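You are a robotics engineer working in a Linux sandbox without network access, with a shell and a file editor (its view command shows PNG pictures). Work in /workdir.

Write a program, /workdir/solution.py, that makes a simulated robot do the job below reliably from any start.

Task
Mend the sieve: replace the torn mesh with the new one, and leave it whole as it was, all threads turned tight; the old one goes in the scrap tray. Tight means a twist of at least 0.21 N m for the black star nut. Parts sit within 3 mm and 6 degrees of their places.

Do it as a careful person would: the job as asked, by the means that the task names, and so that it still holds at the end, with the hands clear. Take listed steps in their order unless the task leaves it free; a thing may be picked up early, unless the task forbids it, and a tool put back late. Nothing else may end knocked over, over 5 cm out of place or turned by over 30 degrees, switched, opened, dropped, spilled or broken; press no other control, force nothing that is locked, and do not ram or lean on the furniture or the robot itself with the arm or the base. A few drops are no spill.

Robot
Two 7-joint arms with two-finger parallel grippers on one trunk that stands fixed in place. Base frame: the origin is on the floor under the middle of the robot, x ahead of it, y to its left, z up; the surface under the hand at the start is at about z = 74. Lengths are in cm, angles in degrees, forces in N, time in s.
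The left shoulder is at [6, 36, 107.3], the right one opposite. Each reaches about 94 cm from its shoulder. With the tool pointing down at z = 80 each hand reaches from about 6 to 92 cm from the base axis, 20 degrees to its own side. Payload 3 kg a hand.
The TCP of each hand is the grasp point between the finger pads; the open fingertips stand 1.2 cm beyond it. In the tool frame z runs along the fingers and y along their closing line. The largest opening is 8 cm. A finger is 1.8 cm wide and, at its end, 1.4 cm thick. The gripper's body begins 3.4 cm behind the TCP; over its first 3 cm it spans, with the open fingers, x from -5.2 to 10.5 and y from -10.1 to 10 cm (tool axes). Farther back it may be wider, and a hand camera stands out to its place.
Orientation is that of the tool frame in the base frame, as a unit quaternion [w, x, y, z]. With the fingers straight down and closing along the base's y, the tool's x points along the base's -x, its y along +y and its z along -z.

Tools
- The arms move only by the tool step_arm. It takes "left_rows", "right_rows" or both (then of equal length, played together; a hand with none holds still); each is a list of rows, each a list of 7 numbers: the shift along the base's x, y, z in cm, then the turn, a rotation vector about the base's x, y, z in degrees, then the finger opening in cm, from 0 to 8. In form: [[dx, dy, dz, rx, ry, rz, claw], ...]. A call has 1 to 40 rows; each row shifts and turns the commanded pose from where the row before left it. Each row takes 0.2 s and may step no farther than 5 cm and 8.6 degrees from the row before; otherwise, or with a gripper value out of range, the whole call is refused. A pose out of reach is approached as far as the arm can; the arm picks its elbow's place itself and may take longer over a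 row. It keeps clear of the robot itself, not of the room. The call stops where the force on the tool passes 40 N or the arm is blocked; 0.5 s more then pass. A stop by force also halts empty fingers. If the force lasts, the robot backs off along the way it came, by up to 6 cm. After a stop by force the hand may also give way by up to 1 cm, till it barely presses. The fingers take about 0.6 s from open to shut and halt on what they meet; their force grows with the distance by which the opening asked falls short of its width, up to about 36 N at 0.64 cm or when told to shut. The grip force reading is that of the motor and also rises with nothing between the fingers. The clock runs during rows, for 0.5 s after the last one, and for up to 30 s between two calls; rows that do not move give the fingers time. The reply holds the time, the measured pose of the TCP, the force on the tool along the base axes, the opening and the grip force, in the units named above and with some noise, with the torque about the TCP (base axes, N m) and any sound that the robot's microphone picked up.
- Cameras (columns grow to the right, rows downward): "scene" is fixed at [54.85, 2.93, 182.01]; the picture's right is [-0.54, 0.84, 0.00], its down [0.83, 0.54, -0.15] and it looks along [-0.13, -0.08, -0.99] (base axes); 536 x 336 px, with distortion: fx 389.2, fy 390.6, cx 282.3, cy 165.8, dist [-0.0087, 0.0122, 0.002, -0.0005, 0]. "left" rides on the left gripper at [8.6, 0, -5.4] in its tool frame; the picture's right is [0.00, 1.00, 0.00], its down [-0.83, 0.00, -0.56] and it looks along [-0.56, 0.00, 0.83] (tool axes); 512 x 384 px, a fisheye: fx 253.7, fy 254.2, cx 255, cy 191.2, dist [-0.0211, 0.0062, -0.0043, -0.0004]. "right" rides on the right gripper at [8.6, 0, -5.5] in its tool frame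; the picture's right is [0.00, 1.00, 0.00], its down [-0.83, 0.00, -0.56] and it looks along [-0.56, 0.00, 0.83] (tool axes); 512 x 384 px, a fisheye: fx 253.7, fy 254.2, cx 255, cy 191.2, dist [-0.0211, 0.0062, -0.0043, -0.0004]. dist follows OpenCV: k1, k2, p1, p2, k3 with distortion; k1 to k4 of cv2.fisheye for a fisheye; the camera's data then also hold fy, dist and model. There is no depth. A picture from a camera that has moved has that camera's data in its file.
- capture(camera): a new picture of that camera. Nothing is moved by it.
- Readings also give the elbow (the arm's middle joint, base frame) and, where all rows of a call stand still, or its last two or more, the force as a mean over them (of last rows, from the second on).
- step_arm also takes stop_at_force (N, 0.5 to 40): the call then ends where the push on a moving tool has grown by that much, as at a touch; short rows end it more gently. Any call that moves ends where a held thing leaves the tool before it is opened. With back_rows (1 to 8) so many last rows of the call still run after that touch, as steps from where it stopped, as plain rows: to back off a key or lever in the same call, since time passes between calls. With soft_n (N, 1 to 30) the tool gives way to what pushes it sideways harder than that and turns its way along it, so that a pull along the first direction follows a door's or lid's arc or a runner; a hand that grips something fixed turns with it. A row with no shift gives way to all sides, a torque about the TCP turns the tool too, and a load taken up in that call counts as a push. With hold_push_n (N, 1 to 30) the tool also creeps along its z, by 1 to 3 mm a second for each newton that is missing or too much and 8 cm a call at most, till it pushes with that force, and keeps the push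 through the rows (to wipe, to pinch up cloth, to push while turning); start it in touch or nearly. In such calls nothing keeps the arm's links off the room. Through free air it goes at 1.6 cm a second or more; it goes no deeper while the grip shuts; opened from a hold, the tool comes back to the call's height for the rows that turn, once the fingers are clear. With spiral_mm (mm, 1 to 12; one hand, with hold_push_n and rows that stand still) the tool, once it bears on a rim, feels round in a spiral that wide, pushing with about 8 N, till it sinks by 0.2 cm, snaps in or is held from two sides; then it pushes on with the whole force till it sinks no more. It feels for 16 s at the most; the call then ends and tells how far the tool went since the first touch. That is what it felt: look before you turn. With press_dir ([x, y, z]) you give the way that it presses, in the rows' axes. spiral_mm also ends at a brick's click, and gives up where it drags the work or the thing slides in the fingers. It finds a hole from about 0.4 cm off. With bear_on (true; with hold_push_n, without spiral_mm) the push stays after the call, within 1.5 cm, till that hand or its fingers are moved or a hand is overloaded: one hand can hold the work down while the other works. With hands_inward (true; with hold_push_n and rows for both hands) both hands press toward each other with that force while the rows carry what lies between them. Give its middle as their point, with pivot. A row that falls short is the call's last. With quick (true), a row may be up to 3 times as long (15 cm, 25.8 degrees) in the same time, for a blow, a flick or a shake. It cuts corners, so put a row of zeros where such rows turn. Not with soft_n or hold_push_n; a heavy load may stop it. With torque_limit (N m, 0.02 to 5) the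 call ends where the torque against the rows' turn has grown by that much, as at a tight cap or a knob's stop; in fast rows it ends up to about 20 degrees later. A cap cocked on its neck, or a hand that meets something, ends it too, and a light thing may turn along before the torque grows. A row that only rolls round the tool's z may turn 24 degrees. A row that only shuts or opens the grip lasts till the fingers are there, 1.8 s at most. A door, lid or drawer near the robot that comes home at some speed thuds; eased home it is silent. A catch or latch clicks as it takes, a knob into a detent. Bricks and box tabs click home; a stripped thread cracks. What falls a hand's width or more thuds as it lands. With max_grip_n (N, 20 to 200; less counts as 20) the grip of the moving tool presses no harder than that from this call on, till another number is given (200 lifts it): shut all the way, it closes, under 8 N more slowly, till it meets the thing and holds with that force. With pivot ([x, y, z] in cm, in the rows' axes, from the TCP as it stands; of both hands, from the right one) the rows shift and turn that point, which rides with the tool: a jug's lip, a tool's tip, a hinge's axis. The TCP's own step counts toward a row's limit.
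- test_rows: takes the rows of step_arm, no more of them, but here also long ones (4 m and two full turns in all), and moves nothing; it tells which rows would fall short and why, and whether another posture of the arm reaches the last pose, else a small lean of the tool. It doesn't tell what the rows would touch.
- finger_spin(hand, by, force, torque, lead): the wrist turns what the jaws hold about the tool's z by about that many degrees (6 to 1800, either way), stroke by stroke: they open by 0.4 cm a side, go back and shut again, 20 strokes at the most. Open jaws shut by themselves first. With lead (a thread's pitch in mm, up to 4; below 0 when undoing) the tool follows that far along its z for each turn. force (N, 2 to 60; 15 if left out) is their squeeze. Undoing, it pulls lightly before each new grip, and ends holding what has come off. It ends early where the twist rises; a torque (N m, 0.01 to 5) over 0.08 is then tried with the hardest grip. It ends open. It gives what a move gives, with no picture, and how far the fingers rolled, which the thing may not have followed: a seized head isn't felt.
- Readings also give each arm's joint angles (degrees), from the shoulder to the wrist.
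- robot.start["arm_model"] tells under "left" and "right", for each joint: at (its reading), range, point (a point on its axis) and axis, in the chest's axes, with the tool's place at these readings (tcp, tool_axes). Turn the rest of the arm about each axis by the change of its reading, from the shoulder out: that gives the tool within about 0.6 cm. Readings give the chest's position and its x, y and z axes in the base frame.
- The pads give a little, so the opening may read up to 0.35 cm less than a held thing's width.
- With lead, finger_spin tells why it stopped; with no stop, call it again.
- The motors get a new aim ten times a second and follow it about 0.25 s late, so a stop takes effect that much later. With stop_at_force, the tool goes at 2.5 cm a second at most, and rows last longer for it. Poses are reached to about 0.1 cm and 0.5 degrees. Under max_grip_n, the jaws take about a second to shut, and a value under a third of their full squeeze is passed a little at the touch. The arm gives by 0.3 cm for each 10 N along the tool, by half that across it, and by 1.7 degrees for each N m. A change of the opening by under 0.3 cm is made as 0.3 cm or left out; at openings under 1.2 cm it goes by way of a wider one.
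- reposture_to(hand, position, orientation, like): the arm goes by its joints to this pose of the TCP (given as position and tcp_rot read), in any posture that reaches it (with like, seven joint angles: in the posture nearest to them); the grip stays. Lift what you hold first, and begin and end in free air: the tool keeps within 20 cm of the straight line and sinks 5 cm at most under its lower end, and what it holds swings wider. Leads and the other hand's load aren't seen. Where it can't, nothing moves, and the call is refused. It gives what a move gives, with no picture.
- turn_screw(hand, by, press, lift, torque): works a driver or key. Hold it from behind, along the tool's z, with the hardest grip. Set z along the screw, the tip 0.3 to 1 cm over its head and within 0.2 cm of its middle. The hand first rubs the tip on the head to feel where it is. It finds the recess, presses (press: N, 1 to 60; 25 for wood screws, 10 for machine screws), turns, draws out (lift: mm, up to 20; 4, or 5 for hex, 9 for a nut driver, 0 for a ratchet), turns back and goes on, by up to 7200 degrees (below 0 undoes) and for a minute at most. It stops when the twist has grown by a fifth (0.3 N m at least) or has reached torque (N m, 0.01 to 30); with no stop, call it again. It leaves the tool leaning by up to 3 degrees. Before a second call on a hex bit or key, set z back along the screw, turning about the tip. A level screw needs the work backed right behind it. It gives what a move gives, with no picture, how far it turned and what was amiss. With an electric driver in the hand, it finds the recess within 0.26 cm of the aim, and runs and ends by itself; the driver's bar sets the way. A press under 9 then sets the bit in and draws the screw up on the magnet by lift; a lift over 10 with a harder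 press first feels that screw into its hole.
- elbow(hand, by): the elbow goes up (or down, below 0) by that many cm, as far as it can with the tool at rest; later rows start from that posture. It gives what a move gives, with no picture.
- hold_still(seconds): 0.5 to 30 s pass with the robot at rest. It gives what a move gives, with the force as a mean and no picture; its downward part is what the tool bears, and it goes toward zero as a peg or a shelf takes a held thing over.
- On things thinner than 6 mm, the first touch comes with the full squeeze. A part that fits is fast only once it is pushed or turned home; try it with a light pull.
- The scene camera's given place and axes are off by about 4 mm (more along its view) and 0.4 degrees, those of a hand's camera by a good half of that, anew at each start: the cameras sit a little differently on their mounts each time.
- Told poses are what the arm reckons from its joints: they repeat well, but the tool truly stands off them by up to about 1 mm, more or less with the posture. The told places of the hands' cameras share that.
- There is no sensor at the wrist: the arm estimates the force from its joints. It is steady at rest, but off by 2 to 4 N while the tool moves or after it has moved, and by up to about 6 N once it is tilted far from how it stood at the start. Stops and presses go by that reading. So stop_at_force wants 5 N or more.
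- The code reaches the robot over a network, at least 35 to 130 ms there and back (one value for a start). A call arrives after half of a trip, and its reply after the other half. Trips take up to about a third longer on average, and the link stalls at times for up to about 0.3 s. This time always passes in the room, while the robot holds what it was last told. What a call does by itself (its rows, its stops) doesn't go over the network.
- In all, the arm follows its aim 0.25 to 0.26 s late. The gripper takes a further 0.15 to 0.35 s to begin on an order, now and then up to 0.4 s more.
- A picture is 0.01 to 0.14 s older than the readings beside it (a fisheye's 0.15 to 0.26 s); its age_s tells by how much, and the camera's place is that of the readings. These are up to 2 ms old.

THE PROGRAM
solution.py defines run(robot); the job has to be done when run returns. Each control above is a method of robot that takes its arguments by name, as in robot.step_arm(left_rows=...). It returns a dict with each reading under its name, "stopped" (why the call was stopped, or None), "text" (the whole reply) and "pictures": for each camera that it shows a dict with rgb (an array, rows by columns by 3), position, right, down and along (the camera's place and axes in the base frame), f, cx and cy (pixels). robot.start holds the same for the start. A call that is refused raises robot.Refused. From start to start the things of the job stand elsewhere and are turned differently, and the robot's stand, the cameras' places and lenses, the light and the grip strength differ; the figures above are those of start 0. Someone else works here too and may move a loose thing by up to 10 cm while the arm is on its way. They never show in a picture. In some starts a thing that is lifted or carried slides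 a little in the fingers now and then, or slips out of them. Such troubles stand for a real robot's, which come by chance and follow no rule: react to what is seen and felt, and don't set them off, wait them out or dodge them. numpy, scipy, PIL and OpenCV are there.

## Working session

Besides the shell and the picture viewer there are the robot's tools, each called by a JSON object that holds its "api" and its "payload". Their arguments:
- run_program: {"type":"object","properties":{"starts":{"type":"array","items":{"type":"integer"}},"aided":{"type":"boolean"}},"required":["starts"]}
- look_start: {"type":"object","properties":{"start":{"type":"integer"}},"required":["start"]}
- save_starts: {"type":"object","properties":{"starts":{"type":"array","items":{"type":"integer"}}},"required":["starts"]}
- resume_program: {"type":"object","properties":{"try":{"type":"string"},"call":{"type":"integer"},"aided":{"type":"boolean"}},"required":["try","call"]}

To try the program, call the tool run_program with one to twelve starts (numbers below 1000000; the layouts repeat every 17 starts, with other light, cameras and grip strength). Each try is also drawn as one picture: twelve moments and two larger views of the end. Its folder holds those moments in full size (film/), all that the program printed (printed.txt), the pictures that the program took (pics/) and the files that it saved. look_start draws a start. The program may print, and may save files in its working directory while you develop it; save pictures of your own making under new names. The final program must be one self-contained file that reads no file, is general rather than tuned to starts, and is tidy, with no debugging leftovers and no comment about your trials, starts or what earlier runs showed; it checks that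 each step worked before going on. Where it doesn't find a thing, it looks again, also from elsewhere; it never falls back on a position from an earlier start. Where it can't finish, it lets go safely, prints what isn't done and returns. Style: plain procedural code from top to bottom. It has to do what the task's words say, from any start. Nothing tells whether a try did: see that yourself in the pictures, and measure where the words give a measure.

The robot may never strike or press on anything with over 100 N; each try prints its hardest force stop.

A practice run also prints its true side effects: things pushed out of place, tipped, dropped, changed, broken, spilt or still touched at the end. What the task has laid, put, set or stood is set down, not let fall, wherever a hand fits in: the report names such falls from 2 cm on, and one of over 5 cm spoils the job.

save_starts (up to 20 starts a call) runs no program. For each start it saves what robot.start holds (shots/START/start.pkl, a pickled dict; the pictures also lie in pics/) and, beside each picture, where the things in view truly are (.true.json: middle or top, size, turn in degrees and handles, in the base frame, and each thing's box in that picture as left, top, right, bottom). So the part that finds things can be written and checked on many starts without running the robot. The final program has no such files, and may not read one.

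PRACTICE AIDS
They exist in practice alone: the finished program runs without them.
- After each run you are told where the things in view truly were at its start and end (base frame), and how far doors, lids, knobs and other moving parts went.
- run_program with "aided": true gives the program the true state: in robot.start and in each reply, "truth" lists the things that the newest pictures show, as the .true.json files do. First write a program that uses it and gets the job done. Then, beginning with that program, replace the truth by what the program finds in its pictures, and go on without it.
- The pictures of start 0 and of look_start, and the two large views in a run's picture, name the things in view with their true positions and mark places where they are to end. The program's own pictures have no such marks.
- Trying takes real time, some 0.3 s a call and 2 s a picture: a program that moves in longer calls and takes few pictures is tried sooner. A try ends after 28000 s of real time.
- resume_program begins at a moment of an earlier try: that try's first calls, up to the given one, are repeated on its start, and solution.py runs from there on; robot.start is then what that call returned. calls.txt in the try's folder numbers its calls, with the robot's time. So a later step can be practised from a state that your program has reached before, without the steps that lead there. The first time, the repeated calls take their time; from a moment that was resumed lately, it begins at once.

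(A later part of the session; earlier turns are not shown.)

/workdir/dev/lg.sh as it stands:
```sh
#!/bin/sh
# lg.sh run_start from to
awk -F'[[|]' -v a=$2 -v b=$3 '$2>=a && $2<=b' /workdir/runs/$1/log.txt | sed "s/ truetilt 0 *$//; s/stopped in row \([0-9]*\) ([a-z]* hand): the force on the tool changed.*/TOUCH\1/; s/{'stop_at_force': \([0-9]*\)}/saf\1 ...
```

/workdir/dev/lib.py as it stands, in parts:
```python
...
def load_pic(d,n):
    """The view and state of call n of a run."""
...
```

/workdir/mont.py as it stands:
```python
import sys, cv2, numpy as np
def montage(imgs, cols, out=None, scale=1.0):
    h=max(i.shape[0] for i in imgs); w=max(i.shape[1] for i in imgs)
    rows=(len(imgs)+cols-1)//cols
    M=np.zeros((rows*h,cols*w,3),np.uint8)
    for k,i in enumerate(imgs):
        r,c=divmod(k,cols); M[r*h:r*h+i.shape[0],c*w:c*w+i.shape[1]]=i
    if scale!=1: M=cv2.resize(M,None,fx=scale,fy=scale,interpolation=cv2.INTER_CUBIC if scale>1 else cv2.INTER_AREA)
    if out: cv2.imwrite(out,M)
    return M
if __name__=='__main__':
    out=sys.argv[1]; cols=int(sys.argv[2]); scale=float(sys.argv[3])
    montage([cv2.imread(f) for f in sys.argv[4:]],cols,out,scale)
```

{"api": "run_program", "payload": {"starts": [10,11,6,1,2,5,8,13], "aided": true}}

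```text
start 10: the program ran to its end; ended at 232 s after 134 calls; force stops 0; side effects: none; picture: runs/020_start10/film.png
truly, at the start (base frame, cm): sieve base frame middle [47.6, 14.4, 78.6], turned -85.0 degrees; new mesh middle [54.4, 41.6, 76.4], turned 115.0 degrees; sieve clamp frame middle [47.6, 14.4, 78.9], turned -85.0 degrees; green sieve handle middle [46.6, 26.1, 81.3], turned 95.0 degrees; green sieve handle middle [48.6, 2.8, 81.3], turned -85.0 degrees; black star nut middle [46.8, 24.5, 82.1], turned -85.0 degrees; black star nut middle [48.4, 4.4, 82.1], turned -85.0 degrees; torn mesh middle [47.6, 14.4, 77.5], turned -85.0 degrees; scrap tray top [48.3, -15.6, 74.4], turned -113.0 degrees; scrap tray middle [48.3, -15.6, 75.7], turned -113.0 degrees; mesh board middle [52.4, 50.5, 75.1], turned -83.0 degrees
truly, at the end (base frame, cm): sieve base frame middle [47.7, 14.0, 78.6], turned -84.0 degrees; new mesh middle [54.4, 41.6, 76.4], turned 115.0 degrees; sieve clamp frame middle [47.7, 14.0, 78.9], turned -84.0 degrees; green sieve handle middle [46.5, 25.7, 81.3], turned 96.0 degrees; green sieve handle middle [48.9, 2.3, 81.3], turned -84.0 degrees; black star nut middle [52.6, 23.4, 81.3], turned 87.0 degrees; black star nut middle [48.7, 3.9, 82.1], turned -84.0 degrees; torn mesh middle [47.7, 14.0, 77.5], turned -84.0 degrees; scrap tray top [48.3, -15.6, 74.4], turned -113.0 degrees
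[78] Trying again: row 1 steps farther than a row can; nothing moved
[89] Trying again: the first nut slipped out of the fingers
[130] Stopped, as the first nut cannot be found. Not done: put the first nut aside; undo the second nut; put the second nut aside; take the first handle off; take the second handle off; take the clamp frame off; put the torn mesh in the scrap tray; put the new mesh on; put the clamp frame on; put the first handle on; put the second handle on; put the first nut on; tighten the first nut; put the second nut on; tighten the second nut

start 11: the program ran to its end; ended at 936 s after 675 calls; force stops 0; side effects: none; picture: runs/020_start11/film.png
truly, at the start (base frame, cm): sieve base frame middle [56.1, 18.3, 78.6], turned -69.0 degrees; new mesh middle [52.1, 58.6, 76.4], turned -161.0 degrees; sieve clamp frame middle [56.1, 18.3, 78.9], turned -69.0 degrees; green sieve handle middle [51.8, 29.2, 81.3], turned 111.0 degrees; green sieve handle middle [60.4, 7.4, 81.3], turned -69.0 degrees; black star nut middle [52.4, 27.7, 82.1], turned -69.0 degrees; black star nut middle [59.8, 8.9, 82.1], turned -69.0 degrees; torn mesh middle [56.1, 18.3, 77.5], turned -69.0 degrees; scrap tray top [52.3, -16.5, 74.4], turned -89.0 degrees; scrap tray middle [52.3, -16.5, 75.7], turned -89.0 degrees; mesh board middle [51.8, 52.7, 75.1], turned -84.0 degrees
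truly, at the end (base frame, cm): sieve base frame middle [56.8, 18.5, 78.6], turned -82.0 degrees; new mesh middle [56.8, 18.5, 77.5], turned 99.0 degrees; sieve clamp frame middle [56.8, 18.4, 78.9], turned -82.0 degrees; green sieve handle middle [55.1, 30.1, 81.3], turned 96.0 degrees; green sieve handle middle [58.5, 6.9, 81.3], turned -82.0 degrees; black star nut middle [55.3, 28.5, 82.1], turned 139.0 degrees; black star nut middle [58.2, 8.5, 82.1], turned -180.0 degrees; torn mesh middle [52.2, -16.5, 75.9], turned -89.0 degrees; scrap tray top [52.3, -16.5, 74.4], turned -89.0 degrees
[672] The sieve is mended.

start 6: the program ran to its end; ended at 881 s after 597 calls; force stops 1, the hardest at 40 N; side effects: none; picture: runs/020_start6/film.png
truly, at the start (base frame, cm): sieve base frame middle [56.4, 16.5, 78.6], turned -61.0 degrees; new mesh middle [54.3, 53.3, 76.4], turned -97.0 degrees; sieve clamp frame middle [56.4, 16.5, 78.9], turned -61.0 degrees; green sieve handle middle [50.9, 26.7, 81.3], turned 119.0 degrees; green sieve handle middle [62.0, 6.2, 81.3], turned -61.0 degrees; black star nut middle [51.6, 25.3, 82.1], turned -61.0 degrees; black star nut middle [61.3, 7.6, 82.1], turned -61.0 degrees; torn mesh middle [56.4, 16.5, 77.5], turned -61.0 degrees; scrap tray top [51.8, -12.0, 74.4], turned -89.0 degrees; scrap tray middle [51.8, -12.0, 75.7], turned -89.0 degrees; mesh board middle [55.4, 51.9, 75.1], turned -93.0 degrees
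truly, at the end (base frame, cm): sieve base frame middle [48.0, 16.3, 78.6], turned -124.0 degrees; new mesh middle [48.0, 16.1, 77.5], turned -124.0 degrees; sieve clamp frame middle [48.0, 16.2, 78.9], turned -125.0 degrees; green sieve handle middle [54.6, 25.9, 81.3], turned 55.0 degrees; green sieve handle middle [41.4, 6.6, 81.3], turned -125.0 degrees; black star nut middle [53.7, 24.6, 82.1], turned 171.0 degrees; black star nut middle [42.3, 7.9, 82.1], turned 69.0 degrees; torn mesh middle [51.8, -11.8, 75.9], turned -89.0 degrees; scrap tray top [51.8, -12.0, 74.4], turned -89.0 degrees
[376] Trying again: stopped in row 12 (left hand): the force on the tool passed its limit at 40 N (the readings are from after the stop); the commanded pose is now the measured one
[385] Trying again: the base frame is not where it was
[402] Trying again: the base frame is not where it was
[447] Trying again: the second nut needed another grip
[594] The sieve is mended.

start 1: the program ran to its end; ended at 852 s after 623 calls; force stops 0; side effects: none; picture: runs/020_start1/film.png
truly, at the start (base frame, cm): sieve base frame middle [58.6, 12.6, 78.6], turned -112.0 degrees; new mesh middle [64.6, 47.1, 76.4], turned -148.0 degrees; sieve clamp frame middle [58.6, 12.6, 78.9], turned -112.0 degrees; green sieve handle middle [62.9, 23.5, 81.3], turned 68.0 degrees; green sieve handle middle [54.2, 1.7, 81.3], turned -112.0 degrees; black star nut middle [62.3, 22.0, 82.1], turned -112.0 degrees; black star nut middle [54.8, 3.2, 82.1], turned -112.0 degrees; torn mesh middle [58.6, 12.6, 77.5], turned -112.0 degrees; scrap tray top [54.0, -16.6, 74.4], turned -100.0 degrees; scrap tray middle [54.0, -16.6, 75.7], turned -100.0 degrees; mesh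 board middle [57.7, 46.4, 75.1], turned -103.0 degrees
truly, at the end (base frame, cm): sieve base frame middle [57.6, 13.1, 78.6], turned -123.0 degrees; new mesh middle [57.8, 13.2, 77.5], turned -123.0 degrees; sieve clamp frame middle [57.6, 13.1, 78.9], turned -123.0 degrees; green sieve handle middle [64.0, 23.0, 81.3], turned 56.0 degrees; green sieve handle middle [51.3, 3.2, 81.3], turned -123.0 degrees; black star nut middle [63.1, 21.6, 82.1], turned 123.0 degrees; black star nut middle [52.1, 4.6, 82.1], turned 148.0 degrees; torn mesh middle [53.9, -16.8, 75.9], turned -100.0 degrees; scrap tray top [54.0, -16.6, 74.4], turned -100.0 degrees
[258] Trying again: the clamp frame is not where it was
[620] The sieve is mended.

start 2: the program ran to its end; ended at 861 s after 626 calls; force stops 0; side effects: none; picture: runs/020_start2/film.png
truly, at the start (base frame, cm): sieve base frame middle [62.9, 16.9, 78.6], turned -93.0 degrees; new mesh middle [63.8, 43.0, 76.4], turned -10.0 degrees; sieve clamp frame middle [62.9, 16.9, 78.9], turned -93.0 degrees; green sieve handle middle [63.6, 28.5, 81.3], turned 87.0 degrees; green sieve handle middle [62.3, 5.2, 81.3], turned -93.0 degrees; black star nut middle [63.5, 26.9, 82.1], turned -93.0 degrees; black star nut middle [62.3, 6.8, 82.1], turned -93.0 degrees; torn mesh middle [62.9, 16.9, 77.5], turned -93.0 degrees; scrap tray top [63.1, -18.0, 74.4], turned -121.0 degrees; scrap tray middle [63.1, -18.0, 75.7], turned -121.0 degrees; mesh board middle [62.3, 52.8, 75.1], turned -104.0 degrees
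truly, at the end (base frame, cm): sieve base frame middle [62.2, 16.9, 78.6], turned -103.0 degrees; new mesh middle [62.2, 16.9, 77.5], turned -103.0 degrees; sieve clamp frame middle [62.2, 16.9, 78.9], turned -103.0 degrees; green sieve handle middle [64.8, 28.4, 81.3], turned 76.0 degrees; green sieve handle middle [59.6, 5.5, 81.3], turned -104.0 degrees; black star nut middle [64.4, 26.8, 82.1], turned 155.0 degrees; black star nut middle [60.0, 7.1, 82.1], turned 164.0 degrees; torn mesh middle [62.5, -18.7, 75.9], turned -120.0 degrees; scrap tray top [63.1, -18.0, 74.4], turned -121.0 degrees
[623] The sieve is mended.

start 5: the program ran to its end; ended at 988 s after 726 calls; force stops 0; side effects: none; picture: runs/020_start5/film.png
truly, at the start (base frame, cm): sieve base frame middle [55.5, 15.3, 78.6], turned -68.0 degrees; new mesh middle [53.3, 44.3, 76.4], turned -89.0 degrees; sieve clamp frame middle [55.5, 15.3, 78.9], turned -68.0 degrees; green sieve handle middle [51.2, 26.2, 81.3], turned 112.0 degrees; green sieve handle middle [59.8, 4.4, 81.3], turned -68.0 degrees; black star nut middle [51.8, 24.7, 82.1], turned -68.0 degrees; black star nut middle [59.2, 5.9, 82.1], turned -68.0 degrees; torn mesh middle [55.5, 15.3, 77.5], turned -68.0 degrees; scrap tray top [62.5, -16.1, 74.4], turned -114.0 degrees; scrap tray middle [62.5, -16.1, 75.7], turned -114.0 degrees; mesh board middle [61.3, 46.6, 75.1], turned -94.0 degrees
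truly, at the end (base frame, cm): sieve base frame middle [56.0, 15.4, 78.6], turned -83.0 degrees; new mesh middle [56.0, 15.5, 77.5], turned -83.0 degrees; sieve clamp frame middle [55.9, 15.4, 78.9], turned -83.0 degrees; green sieve handle middle [54.5, 27.1, 81.3], turned 96.0 degrees; green sieve handle middle [57.4, 3.8, 81.3], turned -83.0 degrees; black star nut middle [54.8, 25.5, 82.1], turned 135.0 degrees; black star nut middle [57.2, 5.4, 82.1], turned -169.0 degrees; torn mesh middle [62.3, -16.4, 75.9], turned -114.0 degrees; scrap tray top [62.5, -16.1, 74.4], turned -114.0 degrees
[257] Trying again: the clamp frame slipped out of the fingers
[334] Trying again: the first nut is not where it was
[349] Trying again: the first nut is not where it was
[723] The sieve is mended.

start 8: the program ran to its end; ended at 907 s after 647 calls; force stops 0; side effects: none; picture: runs/020_start8/film.png
truly, at the start (base frame, cm): sieve base frame middle [66.5, 13.2, 78.6], turned -110.0 degrees; new mesh middle [65.7, 48.9, 76.4], turned 173.0 degrees; sieve clamp frame middle [66.5, 13.2, 78.9], turned -110.0 degrees; green sieve handle middle [70.5, 24.2, 81.3], turned 70.0 degrees; green sieve handle middle [62.5, 2.2, 81.3], turned -110.0 degrees; black star nut middle [70.0, 22.7, 82.1], turned -110.0 degrees; black star nut middle [63.0, 3.7, 82.1], turned -110.0 degrees; torn mesh middle [66.5, 13.2, 77.5], turned -110.0 degrees; scrap tray top [65.0, -17.8, 74.4], turned -90.0 degrees; scrap tray middle [65.0, -17.8, 75.7], turned -90.0 degrees; mesh board middle [60.5, 46.6, 75.1], turned -93.0 degrees
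truly, at the end (base frame, cm): sieve base frame middle [66.0, 12.6, 78.6], turned -127.0 degrees; new mesh middle [65.9, 12.6, 77.5], turned 53.0 degrees; sieve clamp frame middle [66.0, 12.6, 78.9], turned -127.0 degrees; green sieve handle middle [73.1, 22.0, 81.3], turned 51.0 degrees; green sieve handle middle [58.9, 3.3, 81.3], turned -128.0 degrees; black star nut middle [72.1, 20.7, 82.1], turned 105.0 degrees; black star nut middle [60.0, 4.6, 82.1], turned 121.0 degrees; torn mesh middle [64.8, -18.1, 75.9], turned -91.0 degrees; scrap tray top [65.0, -17.8, 74.4], turned -90.0 degrees
[644] The sieve is mended.

start 13: the program ran to its end; ended at 29 s after 13 calls; force stops 0; side effects: none; picture: runs/020_start13/film.png
truly, at the start (base frame, cm): sieve base frame middle [68.4, 10.5, 78.6], turned -133.0 degrees; new mesh middle [68.6, 38.3, 76.4], turned -3.0 degrees; sieve clamp frame middle [68.4, 10.5, 78.9], turned -133.0 degrees; green sieve handle middle [76.3, 19.1, 81.3], turned 47.0 degrees; green sieve handle middle [60.4, 1.9, 81.3], turned -133.0 degrees; black star nut middle [75.2, 17.9, 82.1], turned -133.0 degrees; black star nut middle [61.5, 3.1, 82.1], turned -133.0 degrees; torn mesh middle [68.4, 10.5, 77.5], turned -133.0 degrees; scrap tray top [62.6, -19.6, 74.4], turned -98.0 degrees; scrap tray middle [62.6, -19.6, 75.7], turned -98.0 degrees; mesh board middle [70.9, 45.6, 75.1], turned -110.0 degrees
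truly, at the end (base frame, cm): sieve base frame middle [68.4, 10.5, 78.6], turned -133.0 degrees; new mesh middle [68.6, 38.3, 76.4], turned -3.0 degrees; sieve clamp frame middle [68.4, 10.5, 78.9], turned -133.0 degrees; green sieve handle middle [76.3, 19.1, 81.3], turned 47.0 degrees; green sieve handle middle [60.4, 1.9, 81.3], turned -133.0 degrees; black star nut middle [75.2, 17.9, 82.1], turned -133.0 degrees; black star nut middle [61.5, 3.1, 82.1], turned -133.0 degrees; torn mesh middle [68.4, 10.5, 77.5], turned -133.0 degrees; scrap tray top [62.6, -19.6, 74.4], turned -98.0 degrees
[11] Stopped, as there is no room for the clamp frame. Not done: look round; undo the first nut; put the first nut aside; undo the second nut; put the second nut aside; take the first handle off; take the second handle off; take the clamp frame off; put the torn mesh in the scrap tray; put the new mesh on; put the clamp frame on; put the first handle on; put the second handle on; put the first nut on; tighten the first nut; put the second nut on; tighten the second nut
```

```bash
cd /workdir && dev/lg.sh 020_start10 68 134 200
```

```text
[68|126s] step l n1 [46.59 23.94 83.55] aim (46.66 23.97 83.49 y-121.5 t0.0) F[-0.5 0.1 -0.6] w2.91 j3 -49.7 
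[69|129s] step l n9 [46.68 24.09 83.65] aim (46.77 24.17 83.56 y78.5 t0.0) F[-1.4 1.8 -0.6] w2.91 j3 -74.7 
[70|133s] step l n14 [46.69 24.1 85.43] aim (46.77 24.17 85.34 y-121.2 t0.0) F[-0.1 -0.4 -0.6] w4.0 j3 -57.0 
[71|133s] see base [0.87] (47.75 13.90 73.99 y95.9 t0.0) err [ 0.05 -0.1 -0.01] y-0.1
[71|133s] see first nut [0.64] (46.68 23.89 82.04 y161.6 t0.1) err [ 0.08 -0.11 0.04] y-1.4
[72|135s] step l n4 [46.57 23.91 83.6] aim (46.66 23.96 83.50 y-121.6 t0.0) F[0.3 0.5 0.0] w4.0 j3 -49.9 saf7 
[73|136s] step l n1 [46.56 23.93 83.6] aim (46.66 23.96 83.50 y-121.6 t0.0) F[0.5 0.3 -0.4] w2.82 j3 -49.9 
[74|139s] step l n9 [46.65 24.12 83.69] aim (46.75 24.16 83.57 y78.4 t0.0) F[-1.8 -0.1 -0.8] w2.82 j3 -75.0 
[75|143s] step l n14 [46.73 24.04 85.47] aim (46.75 24.16 85.34 y-121.2 t0.0) F[-0.3 0.1 0.1] w4.03 j3 -57.6 
[76|143s] see base [0.88] (47.74 13.89 74.00 y95.9 t0.0) err [ 0.04 -0.11 -0. ] y-0.1
[76|143s] see first nut [0.71] (46.65 23.89 82.03 y1.3 t0.0) err [ 0.05 -0.11 0.03] y-1.7
[77|145s] step l n4 [46.5 23.88 83.55] aim (46.59 23.95 83.50 y-121.6 t0.0) F[0.1 1.6 -0.6] w4.03 j3 -50.5 saf7 
[78|146s] step l n1 [46.5 23.87 83.55] aim (46.59 23.95 83.50 y-121.6 t0.0) F[0.4 1.7 -0.7] w2.88 j3 -50.5 
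[78|146s] !! Trying again: row 1 steps farther than a row can; nothing moved
[79|147s] step l n1 [46.5 23.87 83.54] aim (46.50 23.87 83.55 y-121.4 t0.2) F[0.5 1.5 -0.8] w3.66 j3 -50.5 
[80|148s] step l n2 [46.54 23.95 88.02] aim (46.50 23.87 88.00 y-121.4 t0.2) F[1.1 0.1 0.1] w3.66 j3 -65.8 
[81|150s] step l n6 [46.52 23.85 85.4] aim (46.50 23.87 85.38 y-121.7 t0.0) F[-0.9 0.5 1.3] w3.97 j3 -57.9 
[82|150s] see base [0.83] (47.68 13.93 73.99 y95.8 t0.0) err [-0.02 -0.07 -0.01] y-0.2
[82|150s] see first nut [0.72] (46.58 23.95 82.03 y0.9 t0.1) err [-0.02 -0.05 0.03] y-2.1
[83|152s] step l n4 [46.59 23.92 83.62] aim (46.52 23.91 83.58 y-121.5 t0.0) F[-0.1 0.5 -0.1] w3.97 j3 -50.7 saf7 
[84|154s] step l n1 [46.59 23.9 83.63] aim (46.52 23.91 83.58 y-121.5 t0.0) F[0.8 1.1 0.1] w2.85 j3 -50.7 
[85|154s] step l n1 [46.63 23.9 83.65] aim (46.56 23.87 83.59 y-101.5 t0.0) F[0.0 1.4 -0.6] w2.85 j3 -54.7 
[86|156s] step l n3 [46.61 23.86 84.26] aim (46.56 23.87 84.29 y-101.5 t0.0) F[0.2 0.3 -0.7] w2.85 j3 -57.1 
[87|156s] see base [0.71] (47.69 13.93 73.99 y95.8 t0.2) err [-0.01 -0.09 -0.01] y-0.2
[88|157s] step l n1 [46.66 23.86 85.57] aim (46.56 23.87 85.54 y-101.5 t0.0) F[-0.3 0.8 -0.5] w2.85 j3 -62.7 
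[88|157s] STEP take_off first nut
[89|159s] step l n4 [46.64 23.91 90.58] aim (46.56 23.87 90.54 y-101.5 t0.0) F[0.1 0.7 -0.8] w0.0 j3 -72.9 stopped in row 4 (left hand): the held thing left the tool; the commanded pose is now the mea
[89|159s] !! Trying again: the first nut slipped out of the fingers
[90|160s] step l n1 [46.65 23.9 90.57] aim (46.64 23.91 90.58 y-101.6 t0.3) F[0.4 0.7 -0.8] w0.81 j3 -72.9 
[91|160s] step l n1 [46.72 23.89 93.01] aim (46.64 23.91 93.00 y-101.6 t0.3) F[-0.7 0.0 -1.7] w0.81 j3 -66.5 
[92|163s] repo l n0 [47.12 26.41 92.98] aim (46.64 23.91 93.00 y-101.6 t0.3) F[-0.5 -0.3 -0.7] w0.81 j3 -0.3 
[93|164s] step l n1 [47.1 26.42 92.98] aim (47.09 26.41 93.00 y-101.6 t0.0) F[-0.1 -0.2 0.2] w0.81 j3 -0.4 
[94|164s] step l n1 [47.11 26.42 92.99] aim (47.09 26.41 93.00 y-101.6 t0.0) F[-0.2 0.0 0.1] w0.81 j3 -0.4 
[95|164s] search left first nut [0.0 0.0 0.0 0.0 0.0 0.0 0.24 0.0 0.0 0.22] 0.24 (31.66 15.62 79.86 y38.6 t1.3)
[95|164s] search left first nut [0.0 0.0 0.0 0.0 0.0 0.0 0.0 0.0 0.0 0.36 0.0 0.0 0.0 0.0 0.0 0.0 0.0 0.0 0.0 0.0 0.0 0.0 0.0 0.0] 0.36 (38.22 23.27 86.59 y65.0 t29.9)
[96|170s] step l n15 [44.24 23.26 97.09] aim (44.18 23.30 97.00 y15.5 t0.0) F[0.0 1.1 -1.0] w0.81 j3 15.2 
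[97|170s] step l n1 [44.22 23.24 97.08] aim (44.18 23.30 97.00 y15.5 t0.0) F[0.1 0.3 -0.5] w0.81 j3 15.1 
[98|170s] search left first nut [0.0 0.0 0.0 0.0 0.0 0.46 0.46 0.0 0.0 0.0] 0.46 (50.55 23.20 82.31 y33.1 t1.6)
[98|170s] search left first nut [0.39 0.35 0.51 0.0 0.59 0.66 0.48 0.47 0.0 0.37 0.55 0.0 0.54 0.33 0.0 0.43 0.51 0.3 0.0 0.0 0.4 0.61 0.47 0.26] 0.59 (53.16 23.66 79.95 y36.6 t29.1)
[99|175s] step l n7 [51.28 25.27 88.06] aim (51.27 25.29 88.00 y-40.8 t0.0) F[-0.6 -0.1 0.5] w0.81 j3 9.8 
[100|176s] step l n1 [51.29 25.29 88.03] aim (51.27 25.29 88.00 y-40.8 t0.0) F[-1.0 0.0 0.0] w0.81 j3 9.8 
[101|176s] see first nut [0.3] (53.16 23.66 79.95 y36.6 t29.1) err [ 0.2 0.12 -0.65] y9.6 truetilt 90 FAILED
[102|177s] step l n2 [51.28 25.28 93.0] aim (51.27 25.29 93.00 y-40.8 t0.0) F[0.9 0.2 -0.5] w0.81 j3 10.1 
[103|180s] repo l n0 [31.0 32.02 119.98] aim (51.27 25.29 93.00 y-40.8 t0.0) F[0.5 0.7 -0.7] w0.81 j3 0.3 
[104|180s] step l n1 [31.01 32.02 119.98] aim (31.00 32.00 120.00 y0.0 t0.0) F[0.5 0.5 -0.8] w0.81 j3 0.3 
[105|180s] search None first nut [0.0 0.0 0.37 0.41 0.37 0.4 0.36 0.4 0.3 0.29] 0.41 (25.50 19.40 76.14 y64.8 t0.3)
[105|180s] search None first nut [0.58 0.0 0.0 0.0 0.59 0.61 0.6 0.58 0.0 0.0 0.71 0.0 0.0 0.56 0.0 0.0 0.0 0.58 0.61 0.57 0.0 0.52 0.0 0.0] 0.61 (52.58 23.04 79.31 y20.6 t15.2)
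[106|186s] repo l n0 [51.59 25.3 93.02] aim (31.00 32.00 120.00 y0.0 t0.0) F[-0.1 0.6 -1.0] w0.81 j3 0.0 
[107|187s] step l n1 [51.59 25.34 93.01] aim (51.58 25.33 93.00 y-66.5 t0.0) F[0.2 -0.6 -0.7] w0.81 j3 0.0 
[108|188s] step l n2 [51.6 25.36 87.92] aim (51.58 25.33 88.00 y-66.5 t0.0) F[0.0 0.4 -0.6] w0.81 j3 0.1 
[109|188s] see first nut [0.26] (52.58 23.04 79.31 y20.6 t15.2) err [-0.22 -0.43 -1.22] y-6.4 truetilt 90 FAILED
[110|192s] step l n15 [37.01 23.66 101.94] aim (37.07 23.62 102.00 y172.2 t0.0) F[0.8 0.5 -0.8] w0.81 j3 -7.0 
[111|193s] step l n1 [37.03 23.67 101.94] aim (37.07 23.62 102.00 y172.2 t0.0) F[-0.1 0.2 -0.5] w0.81 j3 -7.0 
[112|193s] search left first nut [0.0 0.0 0.0 0.3 0.0 0.0 0.0 0.0 0.23 0.3] 0.3 (32.89 14.89 82.21 y63.7 t0.5)
[112|193s] search left first nut [0.36 0.31 0.29 0.34 0.27 0.3 0.22 0.15 0.19 0.4 0.38 0.09 0.24 0.43 0.23 0.0 0.42 0.09 0.4 0.43 0.0 0.41 0.41 0.33] 0.38 (44.49 12.19 83.81 y33.0 t15.0)
[113|200s] step l n19 [44.4 45.41 101.9] aim (44.52 45.36 102.00 y-33.9 t0.0) F[-0.1 0.4 -0.3] w0.81 j3 1.1 
[114|201s] step l n1 [44.4 45.38 101.9] aim (44.52 45.36 102.00 y-33.9 t0.0) F[-0.1 0.3 -0.3] w0.81 j3 1.1 
[115|201s] search left first nut [0.0 0.0 0.0 0.43 0.39 0.35 0.37 0.27 0.27 0.34] 0.43 (26.47 38.82 77.76 y22.4 t0.2)
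[115|201s] search left first nut [0.0 0.57 0.43 0.55 0.4 0.35 0.26 0.0 0.4 0.37 0.28 0.49 0.0 0.0 0.0 0.24 0.38 0.0 0.25 0.22 0.3 0.26 0.25 0.23] 0.57 (46.36 14.19 87.28 y51.5 t30.0)
[116|206s] step l n8 [43.9 14.82 87.95] aim (43.96 14.88 88.00 y-15.9 t0.0) F[1.0 1.0 -0.3] w0.81 j3 31.3 
[117|207s] step l n1 [43.92 14.86 87.95] aim (43.96 14.88 88.00 y-15.9 t0.0) F[0.8 1.0 -0.4] w0.81 j3 31.3 
[118|207s] see first nut [0.06] (46.36 14.19 87.28 y51.5 t30.0) err [-2.49 10.66 5.87] y15.5 truetilt 0 FAILED
[119|210s] step l n10 [57.39 21.84 101.9] aim (57.42 21.75 102.00 y62.1 t0.0) F[-0.3 -0.1 -0.9] w0.81 j3 24.0 
[120|211s] step l n1 [57.37 21.83 101.9] aim (57.42 21.75 102.00 y62.1 t0.0) F[-0.1 0.4 -0.8] w0.81 j3 24.1 
[121|211s] search left first nut [0.0 0.23 0.25 0.26 0.27 0.26 0.37 0.29 0.26 0.31] 0.37 (55.87 51.53 74.62 y34.4 t0.6)
[121|211s] search left first nut [0.38 0.0 0.46 0.37 0.2 0.27 0.31 0.31 0.38 0.35 0.32 0.0 0.0 0.22 0.36 0.0 0.47 0.0 0.48 0.29 0.42 0.44 0.49 0.28] 0.49 (51.00 20.05 78.64 y44.7 t15.0)
[122|217s] step l n8 [48.36 20.19 87.96] aim (48.50 20.14 88.00 y-1.9 t0.0) F[0.9 1.0 -1.2] w0.81 j3 26.1 
[123|217s] step l n1 [48.49 20.18 87.92] aim (48.50 20.14 88.00 y-1.9 t0.0) F[-0.5 0.9 -0.7] w0.81 j3 26.0 
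[124|217s] see first nut [0.24] (51.00 20.05 78.64 y44.7 t15.0) err [-1.53 -3.54 -1.88] y17.7 truetilt 90 FAILED
[125|220s] step l n10 [46.3 6.45 101.96] aim (46.30 6.44 102.00 y-83.3 t0.0) F[0.8 -0.2 0.3] w0.81 j3 32.0 
[126|221s] step l n1 [46.31 6.47 101.94] aim (46.30 6.44 102.00 y-83.3 t0.0) F[0.8 0.0 0.7] w0.81 j3 32.0 
[127|221s] search left first nut [0.0 0.0 0.29 0.25 0.31 0.27 0.23 0.28 0.2 0.22] 0.31 (29.35 5.15 74.59 y61.3 t0.8)
[127|221s] search left first nut [0.25 0.0 0.19 0.0 0.25 0.0 0.0 0.0 0.0 0.48 0.0 0.0 0.0 0.42 0.0 0.3 0.32 0.21 0.33 0.45 0.41 0.4 0.18 0.38] 0.48 (44.39 12.62 76.10 y40.4 t29.9)
[128|227s] step l n8 [41.96 13.45 87.91] aim (42.02 13.41 88.00 y-18.4 t0.0) F[0.2 0.5 -0.9] w0.81 j3 32.5 
[129|228s] step l n1 [41.97 13.43 87.93] aim (42.02 13.41 88.00 y-18.4 t0.0) F[0.4 0.4 -0.9] w0.81 j3 32.5 
[130|228s] see first nut [0.0] (44.39 12.62 76.10 y40.4 t29.9) err [-4.68 8.58 -5.3 ] y4.4 truetilt 0 FAILED
[130|228s] !! Stopped as the first nut cannot be found. Not done: put the first nut aside; undo the second nut; put the second nut aside; take the first handle off; take the second handle off; take th
[131|230s] step l n2 [41.92 13.43 93.01] aim (41.97 13.45 93.00 y-18.2 t0.4) F[1.0 0.1 0.0] w0.81 j3 37.3 
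[132|232s] repo l n0 [31.0 31.99 119.99] aim (41.97 13.45 93.00 y-18.2 t0.4) F[0.5 -0.8 -1.0] w0.81 j3 0.3 
[133|232s] step l n1 [31.0 32.01 120.0] aim (31.00 32.00 120.00 y0.0 t0.0) F[0.8 -0.4 -0.4] w0.81 j3 0.3 
[133|232s] END {'first nut': 2460 'second nut': 0} [ 0.02 0.17 -0.74 -0.02 -0. -0.02]
```

```bash
cd /workdir && dev/lg.sh 020_start6 345 410 220; cat runs/020_start13/log.txt | cut -c1-200
```

```text
[345|522s] step l n1 [51.39 25.59 83.71] aim (51.34 25.64 83.67 y82.1 t0.0) F[-1.4 0.8 1.3] w2.79 j3 -34.8 
[346|525s] step l n12 [51.38 25.55 83.61] aim (51.37 25.65 83.45 y162.1 t0.0) F[-2.7 0.2 6.4] w2.79 j3 11.1 
[347|530s] step l n17 [51.37 25.6 85.28] aim (51.37 25.65 85.36 y82.1 t0.0) F[-0.3 -0.5 1.6] w4.0 j3 -22.4 
[348|530s] see base [0.85] (56.24 16.67 74.01 y118.2 t0.0) err [ 0.04 -0.03 0.01] y-0.8
[348|530s] see first nut [0.72] (51.39 25.57 82.00 y177.0 t0.1) err [-0.01 -0.03 0.1 ] y-0.0
[349|532s] step l n4 [51.38 25.66 83.59] aim (51.37 25.65 83.68 y82.1 t0.0) F[-0.5 -0.6 1.1] w4.0 j3 -20.8 saf7 
[350|533s] step l n1 [51.39 25.66 83.6] aim (51.37 25.65 83.68 y82.1 t0.0) F[-0.1 -0.7 0.9] w2.88 j3 -20.8 
[351|536s] step l n12 [51.31 25.59 83.52] aim (51.40 25.66 83.46 y162.1 t0.0) F[-5.0 0.2 7.4] w2.88 j3 22.0 
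[352|541s] step l n17 [51.32 25.6 85.15] aim (51.40 25.66 85.26 y82.2 t0.0) F[-1.6 1.0 1.5] w4.0 j3 -10.6 
[353|541s] see base [0.82] (56.28 16.68 74.02 y118.2 t0.0) err [ 0.08 -0.02 0.02] y0.2
[353|541s] see first nut [0.78] (51.43 25.58 81.91 y-103.6 t0.1) err [ 0.03 -0.02 0.11] y0.4
[354|543s] step l n4 [51.43 25.65 83.49] aim (51.46 25.67 83.56 y82.1 t0.0) F[-2.6 1.0 1.7] w4.0 j3 -9.9 saf7 
[355|544s] step l n1 [51.42 25.65 83.5] aim (51.46 25.67 83.56 y82.1 t0.0) F[-2.8 1.0 1.6] w2.88 j3 -9.9 
[356|547s] step l n12 [51.34 25.61 83.4] aim (51.46 25.69 83.34 y162.1 t0.0) F[-5.2 -0.9 8.8] w2.88 j3 34.9 
[357|553s] step l n17 [51.45 25.6 85.0] aim (51.44 25.69 85.17 y82.2 t0.0) F[-0.8 1.0 1.4] w4.0 j3 -1.6 
[358|553s] see base [0.81] (56.23 16.70 74.02 y118.1 t0.0) err [ 0.03 -0. 0.02] y0.1
[358|553s] see first nut [0.83] (51.40 25.60 81.82 y-25.1 t0.1) err [0. 0. 0.02] y-1.1
[359|555s] step l n4 [51.35 25.63 83.38] aim (51.40 25.70 83.49 y82.1 t0.0) F[-1.1 -1.0 1.3] w4.0 j3 -1.4 saf7 
[360|556s] step l n1 [51.36 25.64 83.39] aim (51.40 25.70 83.48 y82.1 t0.0) F[-0.5 -1.2 1.7] w2.79 j3 -1.4 
[361|559s] step l n12 [51.29 25.62 83.32] aim (51.42 25.70 83.26 y162.1 t0.0) F[-2.4 1.3 2.5] w2.76 j3 44.4 
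[362|564s] step l n17 [51.33 25.63 85.04] aim (51.39 25.70 85.07 y82.2 t0.0) F[-0.9 -0.8 0.9] w3.97 j3 5.3 
[363|564s] see base [0.82] (56.23 16.71 74.01 y118.2 t0.0) err [0.03 0.01 0.01] y-0.8
[363|564s] see first nut [0.74] (51.38 25.60 81.72 y56.0 t0.1) err [-0.02 0. 0.02] y1.0
[364|566s] step l n4 [51.33 25.62 83.2] aim (51.40 25.72 83.32 y82.1 t0.0) F[-1.0 -0.6 -0.4] w3.97 j3 5.0 saf7 
[365|567s] step l n1 [51.34 25.62 83.21] aim (51.40 25.72 83.30 y82.1 t0.0) F[-0.6 -0.6 -0.1] w2.73 j3 5.0 
[366|570s] step l n12 [51.34 25.62 83.12] aim (51.43 25.72 83.20 y162.1 t0.0) F[-2.5 0.9 0.8] w2.73 j3 52.3 
[367|575s] step l n17 [51.4 25.62 84.93] aim (51.43 25.72 84.97 y82.2 t0.0) F[-0.1 -0.2 2.1] w4.03 j3 13.2 
[368|575s] see base [0.81] (56.22 16.72 74.01 y118.2 t0.0) err [0.02 0.02 0.01] y0.2
[368|575s] see first nut [0.7] (51.38 25.60 81.64 y139.0 t0.0) err [0.08 0. 0.04] y-1.0
[369|577s] step l n4 [51.32 25.6 83.18] aim (51.39 25.75 83.25 y82.1 t0.0) F[0.2 0.2 2.0] w4.03 j3 12.4 saf7 
[370|578s] step l n1 [51.34 25.6 83.19] aim (51.39 25.70 83.25 y82.1 t0.0) F[0.8 0.2 2.1] w2.82 j3 12.4 
[371|581s] step l n12 [51.32 25.63 83.08] aim (51.42 25.70 83.16 y162.1 t0.0) F[-4.1 0.6 1.3] w2.82 j3 59.0 
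[372|586s] step l n17 [51.35 25.64 84.85] aim (51.42 25.70 84.89 y82.2 t0.0) F[0.4 1.3 2.9] w4.03 j3 17.7 
[373|586s] see base [0.8] (56.20 16.76 74.02 y118.2 t0.0) err [0.1 0.06 0.02] y0.2
[373|586s] see first nut [0.8] (51.34 25.63 81.56 y-140.5 t0.0) err [0.04 0.03 0.06] y-0.5
[374|588s] step l n4 [51.27 25.67 83.08] aim (51.38 25.74 83.16 y82.1 t0.0) F[-0.2 0.6 2.4] w4.03 j3 16.4 saf7 
[375|589s] step l n1 [51.29 25.67 83.1] aim (51.37 25.74 83.16 y82.1 t0.0) F[-0.1 0.6 2.6] w2.91 j3 16.4 
[376|592s] step l n12 [51.3 25.72 82.99] aim (51.42 25.72 83.06 y162.1 t0.0) F[-3.0 0.9 1.1] w2.91 j3 60.3 stopped in row 12 (left hand): the force on the tool passed its limit at 40 N (the readings are from after the
[376|592s] !! Trying again: stopped in row 12 (left hand): the force on the tool passed its limit at 40 N (the readings are from after the stop); the commanded pose is now the measured one
[377|594s] step l n1 [51.3 25.72 82.99] aim (51.30 25.72 82.99 y-179.0 t0.4) F[-1.8 0.5 0.2] w3.69 j3 60.3 
[378|595s] step l n2 [51.31 25.8 87.97] aim (51.30 25.72 88.00 y-179.0 t0.4) F[-1.5 0.3 1.7] w3.69 j3 74.2 
[379|599s] step l n17 [51.28 25.72 84.95] aim (51.30 25.72 84.91 y82.2 t0.0) F[-0.8 0.4 1.4] w4.0 j3 23.0 
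[380|599s] see base [0.83] (56.14 16.81 74.01 y118.0 t0.0) err [0.04 0.01 0.01] y-0.0
[380|599s] see first nut [0.83] (51.32 25.67 81.48 y-159.9 t0.1) err [ 0.02 -0.02 0.08] y0.1
[381|601s] step l n4 [51.28 25.7 83.0] aim (51.31 25.71 82.99 y82.2 t0.0) F[-0.4 0.3 1.2] w4.0 j3 21.1 saf7 
[382|602s] step l n1 [51.28 25.72 82.99] aim (51.31 25.71 82.99 y82.2 t0.0) F[-0.3 0.4 1.4] w2.82 j3 21.1 
[383|606s] step l n12 [51.26 25.72 82.94] aim (51.32 25.68 82.90 y162.2 t0.0) F[-1.1 1.0 1.6] w2.7 j3 65.6 
[384|610s] step l n17 [51.37 25.78 84.74] aim (51.32 25.68 84.73 y82.2 t0.0) F[0.6 -0.1 -0.6] w4.0 j3 24.4 
[385|610s] see base [0.17] (56.14 16.81 74.01 y118.0 t0.0) err [2.04 0.81 0.01] y12.0 truetilt 0 FAILED
[385|610s] !! Trying again: the base is not where it was
[386|612s] step l n2 [51.33 25.7 87.99] aim (51.38 25.71 88.00 y82.1 t0.2) F[1.4 0.0 -0.1] w4.0 j3 26.7 
[387|613s] step l n3 [54.96 14.52 92.98] aim (55.05 14.56 93.00 y64.1 t0.0) F[-1.4 -0.9 0.4] w4.0 j3 34.7 
[388|614s] step l n1 [54.96 14.56 92.99] aim (55.05 14.56 93.00 y64.1 t0.0) F[-1.3 -1.0 0.5] w4.0 j3 34.7 
[389|614s] search left base [0.67 0.46 0.52 0.26] 0.67 (54.18 16.06 74.01 y-73.9 t0.0)
[390|618s] step l n8 [51.67 15.87 92.0] aim (51.69 15.83 92.00 y5.2 t0.0) F[-1.1 0.3 0.0] w4.0 j3 40.5 
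[391|619s] step l n1 [51.66 15.85 91.99] aim (51.69 15.83 92.00 y5.2 t0.0) F[-1.1 0.1 0.0] w4.0 j3 40.4 
[392|619s] see base [0.75] (54.18 16.10 74.03 y106.2 t0.0) err [0.08 0.1 0.03] y0.2
[393|622s] step l n10 [51.22 25.74 89.98] aim (51.28 25.76 89.95 y82.3 t0.0) F[0.1 0.1 1.4] w4.0 j3 29.7 
[394|623s] step l n1 [51.2 25.74 89.94] aim (51.28 25.76 89.95 y82.3 t0.0) F[0.0 0.2 1.5] w4.0 j3 29.7 
[395|623s] see base [0.81] (54.19 16.05 73.99 y106.1 t0.0) err [ 0.09 0.05 -0.01] y0.1
[395|623s] see first nut [0.84] (51.32 25.74 81.38 y-72.4 t0.0) err [0.02 0.04 0.08] y-2.4
[396|625s] step l n2 [51.21 25.71 84.72] aim (51.32 25.74 84.73 y82.2 t0.0) F[-1.2 -0.2 1.4] w4.0 j3 29.9 
[397|625s] see base [0.76] (54.17 16.03 74.01 y106.0 t0.0) err [0.07 0.03 0.01] y0.0
[397|625s] see first nut [0.76] (51.28 25.70 81.40 y-69.5 t0.0) err [-0.02 0. 0.1 ] y0.5
[398|627s] step l n4 [51.22 25.72 82.92] aim (51.33 25.79 82.97 y82.2 t0.0) F[-0.9 0.7 1.6] w4.0 j3 27.4 saf7 
[399|628s] step l n1 [51.21 25.72 82.92] aim (51.32 25.79 82.97 y82.2 t0.0) F[0.1 -0.1 1.8] w2.82 j3 27.4 
[400|629s] step l n3 [51.19 25.8 82.95] aim (51.31 25.82 82.95 y32.2 t0.0) F[-2.0 -0.2 2.9] w2.73 j3 34.6 
[401|632s] step l n8 [51.24 25.75 84.7] aim (51.29 25.82 84.73 y82.3 t0.0) F[-1.2 0.4 2.1] w4.03 j3 30.4 
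[402|632s] see base [0.12] (54.17 16.03 74.01 y106.0 t0.0) err [5.47 0.03 0.01] y30.0 truetilt 0 FAILED
[402|632s] !! Trying again: the base is not where it was
[403|634s] step l n2 [51.27 25.79 87.99] aim (51.26 25.74 88.00 y82.4 t0.1) F[0.4 0.1 0.1] w4.03 j3 33.4 
[404|635s] step l n3 [52.92 13.82 93.01] aim (53.01 13.81 93.00 y62.5 t0.0) F[0.1 0.3 -0.1] w4.03 j3 38.9 
[405|636s] step l n1 [52.93 13.84 93.03] aim (53.01 13.81 93.00 y62.5 t0.0) F[0.1 0.2 -0.4] w4.03 j3 39.0 
[406|636s] search left base [0.69 0.59 0.58 0.25] 0.69 (48.72 16.00 74.00 y-104.8 t0.2)
[407|640s] step l n8 [46.23 15.95 92.04] aim (46.22 15.89 92.00 y2.7 t0.0) F[-0.5 0.3 0.9] w4.03 j3 42.3 
[408|640s] step l n1 [46.24 15.94 92.04] aim (46.22 15.89 92.00 y2.7 t0.0) F[-0.5 0.2 0.9] w4.03 j3 42.3 
[409|640s] see base [0.75] (48.69 15.99 74.02 y75.3 t0.0) err [-0.01 -0.01 0.02] y-0.7
[410|644s] step l n10 [51.07 25.85 90.05] aim (51.16 25.78 89.93 y82.2 t0.0) F[0.1 -1.2 1.4] w4.03 j3 33.5 
[0|0s]   search left base frame [0.67, 0.31, 0.3, 0.2] 0.67 (68.19 10.36 73.98 y47.0 t0.0)
[0|0s]   search left scrap tray [0.73, 0.37, 0.3, 0.44] 0.73 (62.00 -19.27 74.20 y81.2 t0.1)
[0|0s]   search left new mesh [0.7, 0.66, 0.43, 0.41, 0.46, 0.33, 0.31, 0.32, 0.34, 0.4] 0.7 (68.44 38.22 74.82 y176.4 t0.9)
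[0|0s] STEP look_round
[1|9s]   repo r n0 [30.97, -32.0, 120.01] aim (65.23 -19.15 109.67 y0.0 t0.0) F[1.5, -1.7, -0.6] w7.99 j3 0.0  
[2|10s]   step r n1 [31.0, -31.99, 120.01] aim (31.00 -32.00 120.00 y0.0 t0.0) F[1.2, -1.3, -1.0] w7.99 j3 0.1  
[3|12s]   step l n7 [66.49, 8.5, 96.02] aim (66.50 8.52 96.00 y47.6 t0.0) F[-0.3, -0.4, 1.0] w7.99 j3 11.1  
[4|13s]   step l n1 [66.46, 8.59, 95.99] aim (66.50 8.52 96.00 y47.6 t0.0) F[-0.1, -1.0, 0.6] w7.99 j3 11.1  
[5|13s]   see base frame [0.81] (68.34 10.39 74.01 y47.0 t0.3) err [-0.08 -0.12  0.01] y0.0 truetilt 0 
[6|17s]   step l n14 [67.36, 12.76, 95.98] aim (67.38 12.70 96.00 y-67.3 t0.0) F[-0.6, 0.0, 0.5] w7.99 j3 27.4  
[7|18s]   step l n1 [67.37, 12.76, 95.99] aim (67.38 12.70 96.00 y-67.3 t0.0) F[-0.7, -0.1, 0.5] w7.99 j3 27.3  
[8|18s]   see base frame [0.76] (68.22 10.71 74.06 y47.0 t0.2) err [-0.17  0.21  0.06] y-0.0 truetilt 0 
[9|22s]   step l n14 [70.79, 10.64, 96.01] aim (70.72 10.62 96.00 y177.9 t0.0) F[0.2, -0.3, 0.5] w7.99 j3 44.8  
[10|23s]   step l n1 [70.78, 10.64, 96.02] aim (70.72 10.62 96.00 y177.9 t0.0) F[0.3, -0.4, 0.6] w7.99 j3 44.8  
[11|23s]   see base frame [0.85] (68.55 10.64 74.01 y47.2 t0.2) err [0.16 0.15 0.01] y0.2 truetilt 0 
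[11|23s] !! Stopped, as there is no room for the clamp frame. Not done: look round; undo the first nut; put the first nut aside; undo the second nut; put the second nut aside; take the first handle of
[12|28s]   repo l n0 [31.0, 32.02, 120.0] aim (70.76 10.72 96.00 y177.8 t0.3) F[0.9, -0.2, 0.9] w7.99 j3 0.4  
[13|29s]   step l n1 [31.0, 32.02, 120.0] aim (31.00 32.00 120.00 y0.0 t0.0) F[0.9, -0.3, 1.3] w7.99 j3 0.2  
[13|29s] END {'first nut': 0, 'second nut': 0} [0.06 0.16 0.12 0.06 0.04 0.01]
```

```bash
cd /workdir && ls runs/020_start6 | grep -v '^s[0-9t]' ; sed -n '374,379p' runs/020_start6/calls.txt | cut -c1-700; cat dev/t9.py; python - <<'EOF'
exec(open('/workdir/dev/lib.py').read())
d='/workdir/runs/020_start10'
ims=[load_pic(d,n)['rgb'][:,:,::-1] for n in (98,101,109,124)]
cv2.imwrite('view/a.png',np.vstack([np.hstack(ims[:2]),np.hstack(ims[2:])]))
EOF
```

```text
calls.txt
film
film.png
log.txt
pics
printed.txt
solution.py
374 588.1 s step_arm
375 589.3 s step_arm
376 592.5 s step_arm
377 593.7 s step_arm
378 594.7 s step_arm
379 599.1 s step_arm
exec(open('/workdir/dev/lib.py').read())
ims=[]; link['mishaps']=0
for d in sorted(glob.glob('/workdir/runs/017_start*'))+sorted(glob.glob('/workdir/runs/015_start[78]')):
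    fs=sorted(glob.glob(d+'/state*.pkl')); load_state(fs[1]); table.pop('kept',None); t0=time.time(); out=[]
    try:
        table['kept']=free_place('clamp frame')[2]
        for n in (*NUTS,*HANDLES,'clamp frame'):
            s,g,T=free_place(n); things[n],carrier[n]=T,None; out.append((s[0],round(apart(shoulder(s),T@g)),round(wrist(s,T@g))))
        c=[plan(n,where(n),holds_now(n),goals_of(n)) for n in ('torn mesh','new mesh')]
        print(d[-8:],out,[x and x[0] for x in c],round(time.time()-t0,1))
    except GiveUp as e: print(d,e)
    ims.append(map_image(3))
montage(ims,4,'/workdir/view/a.png')
```

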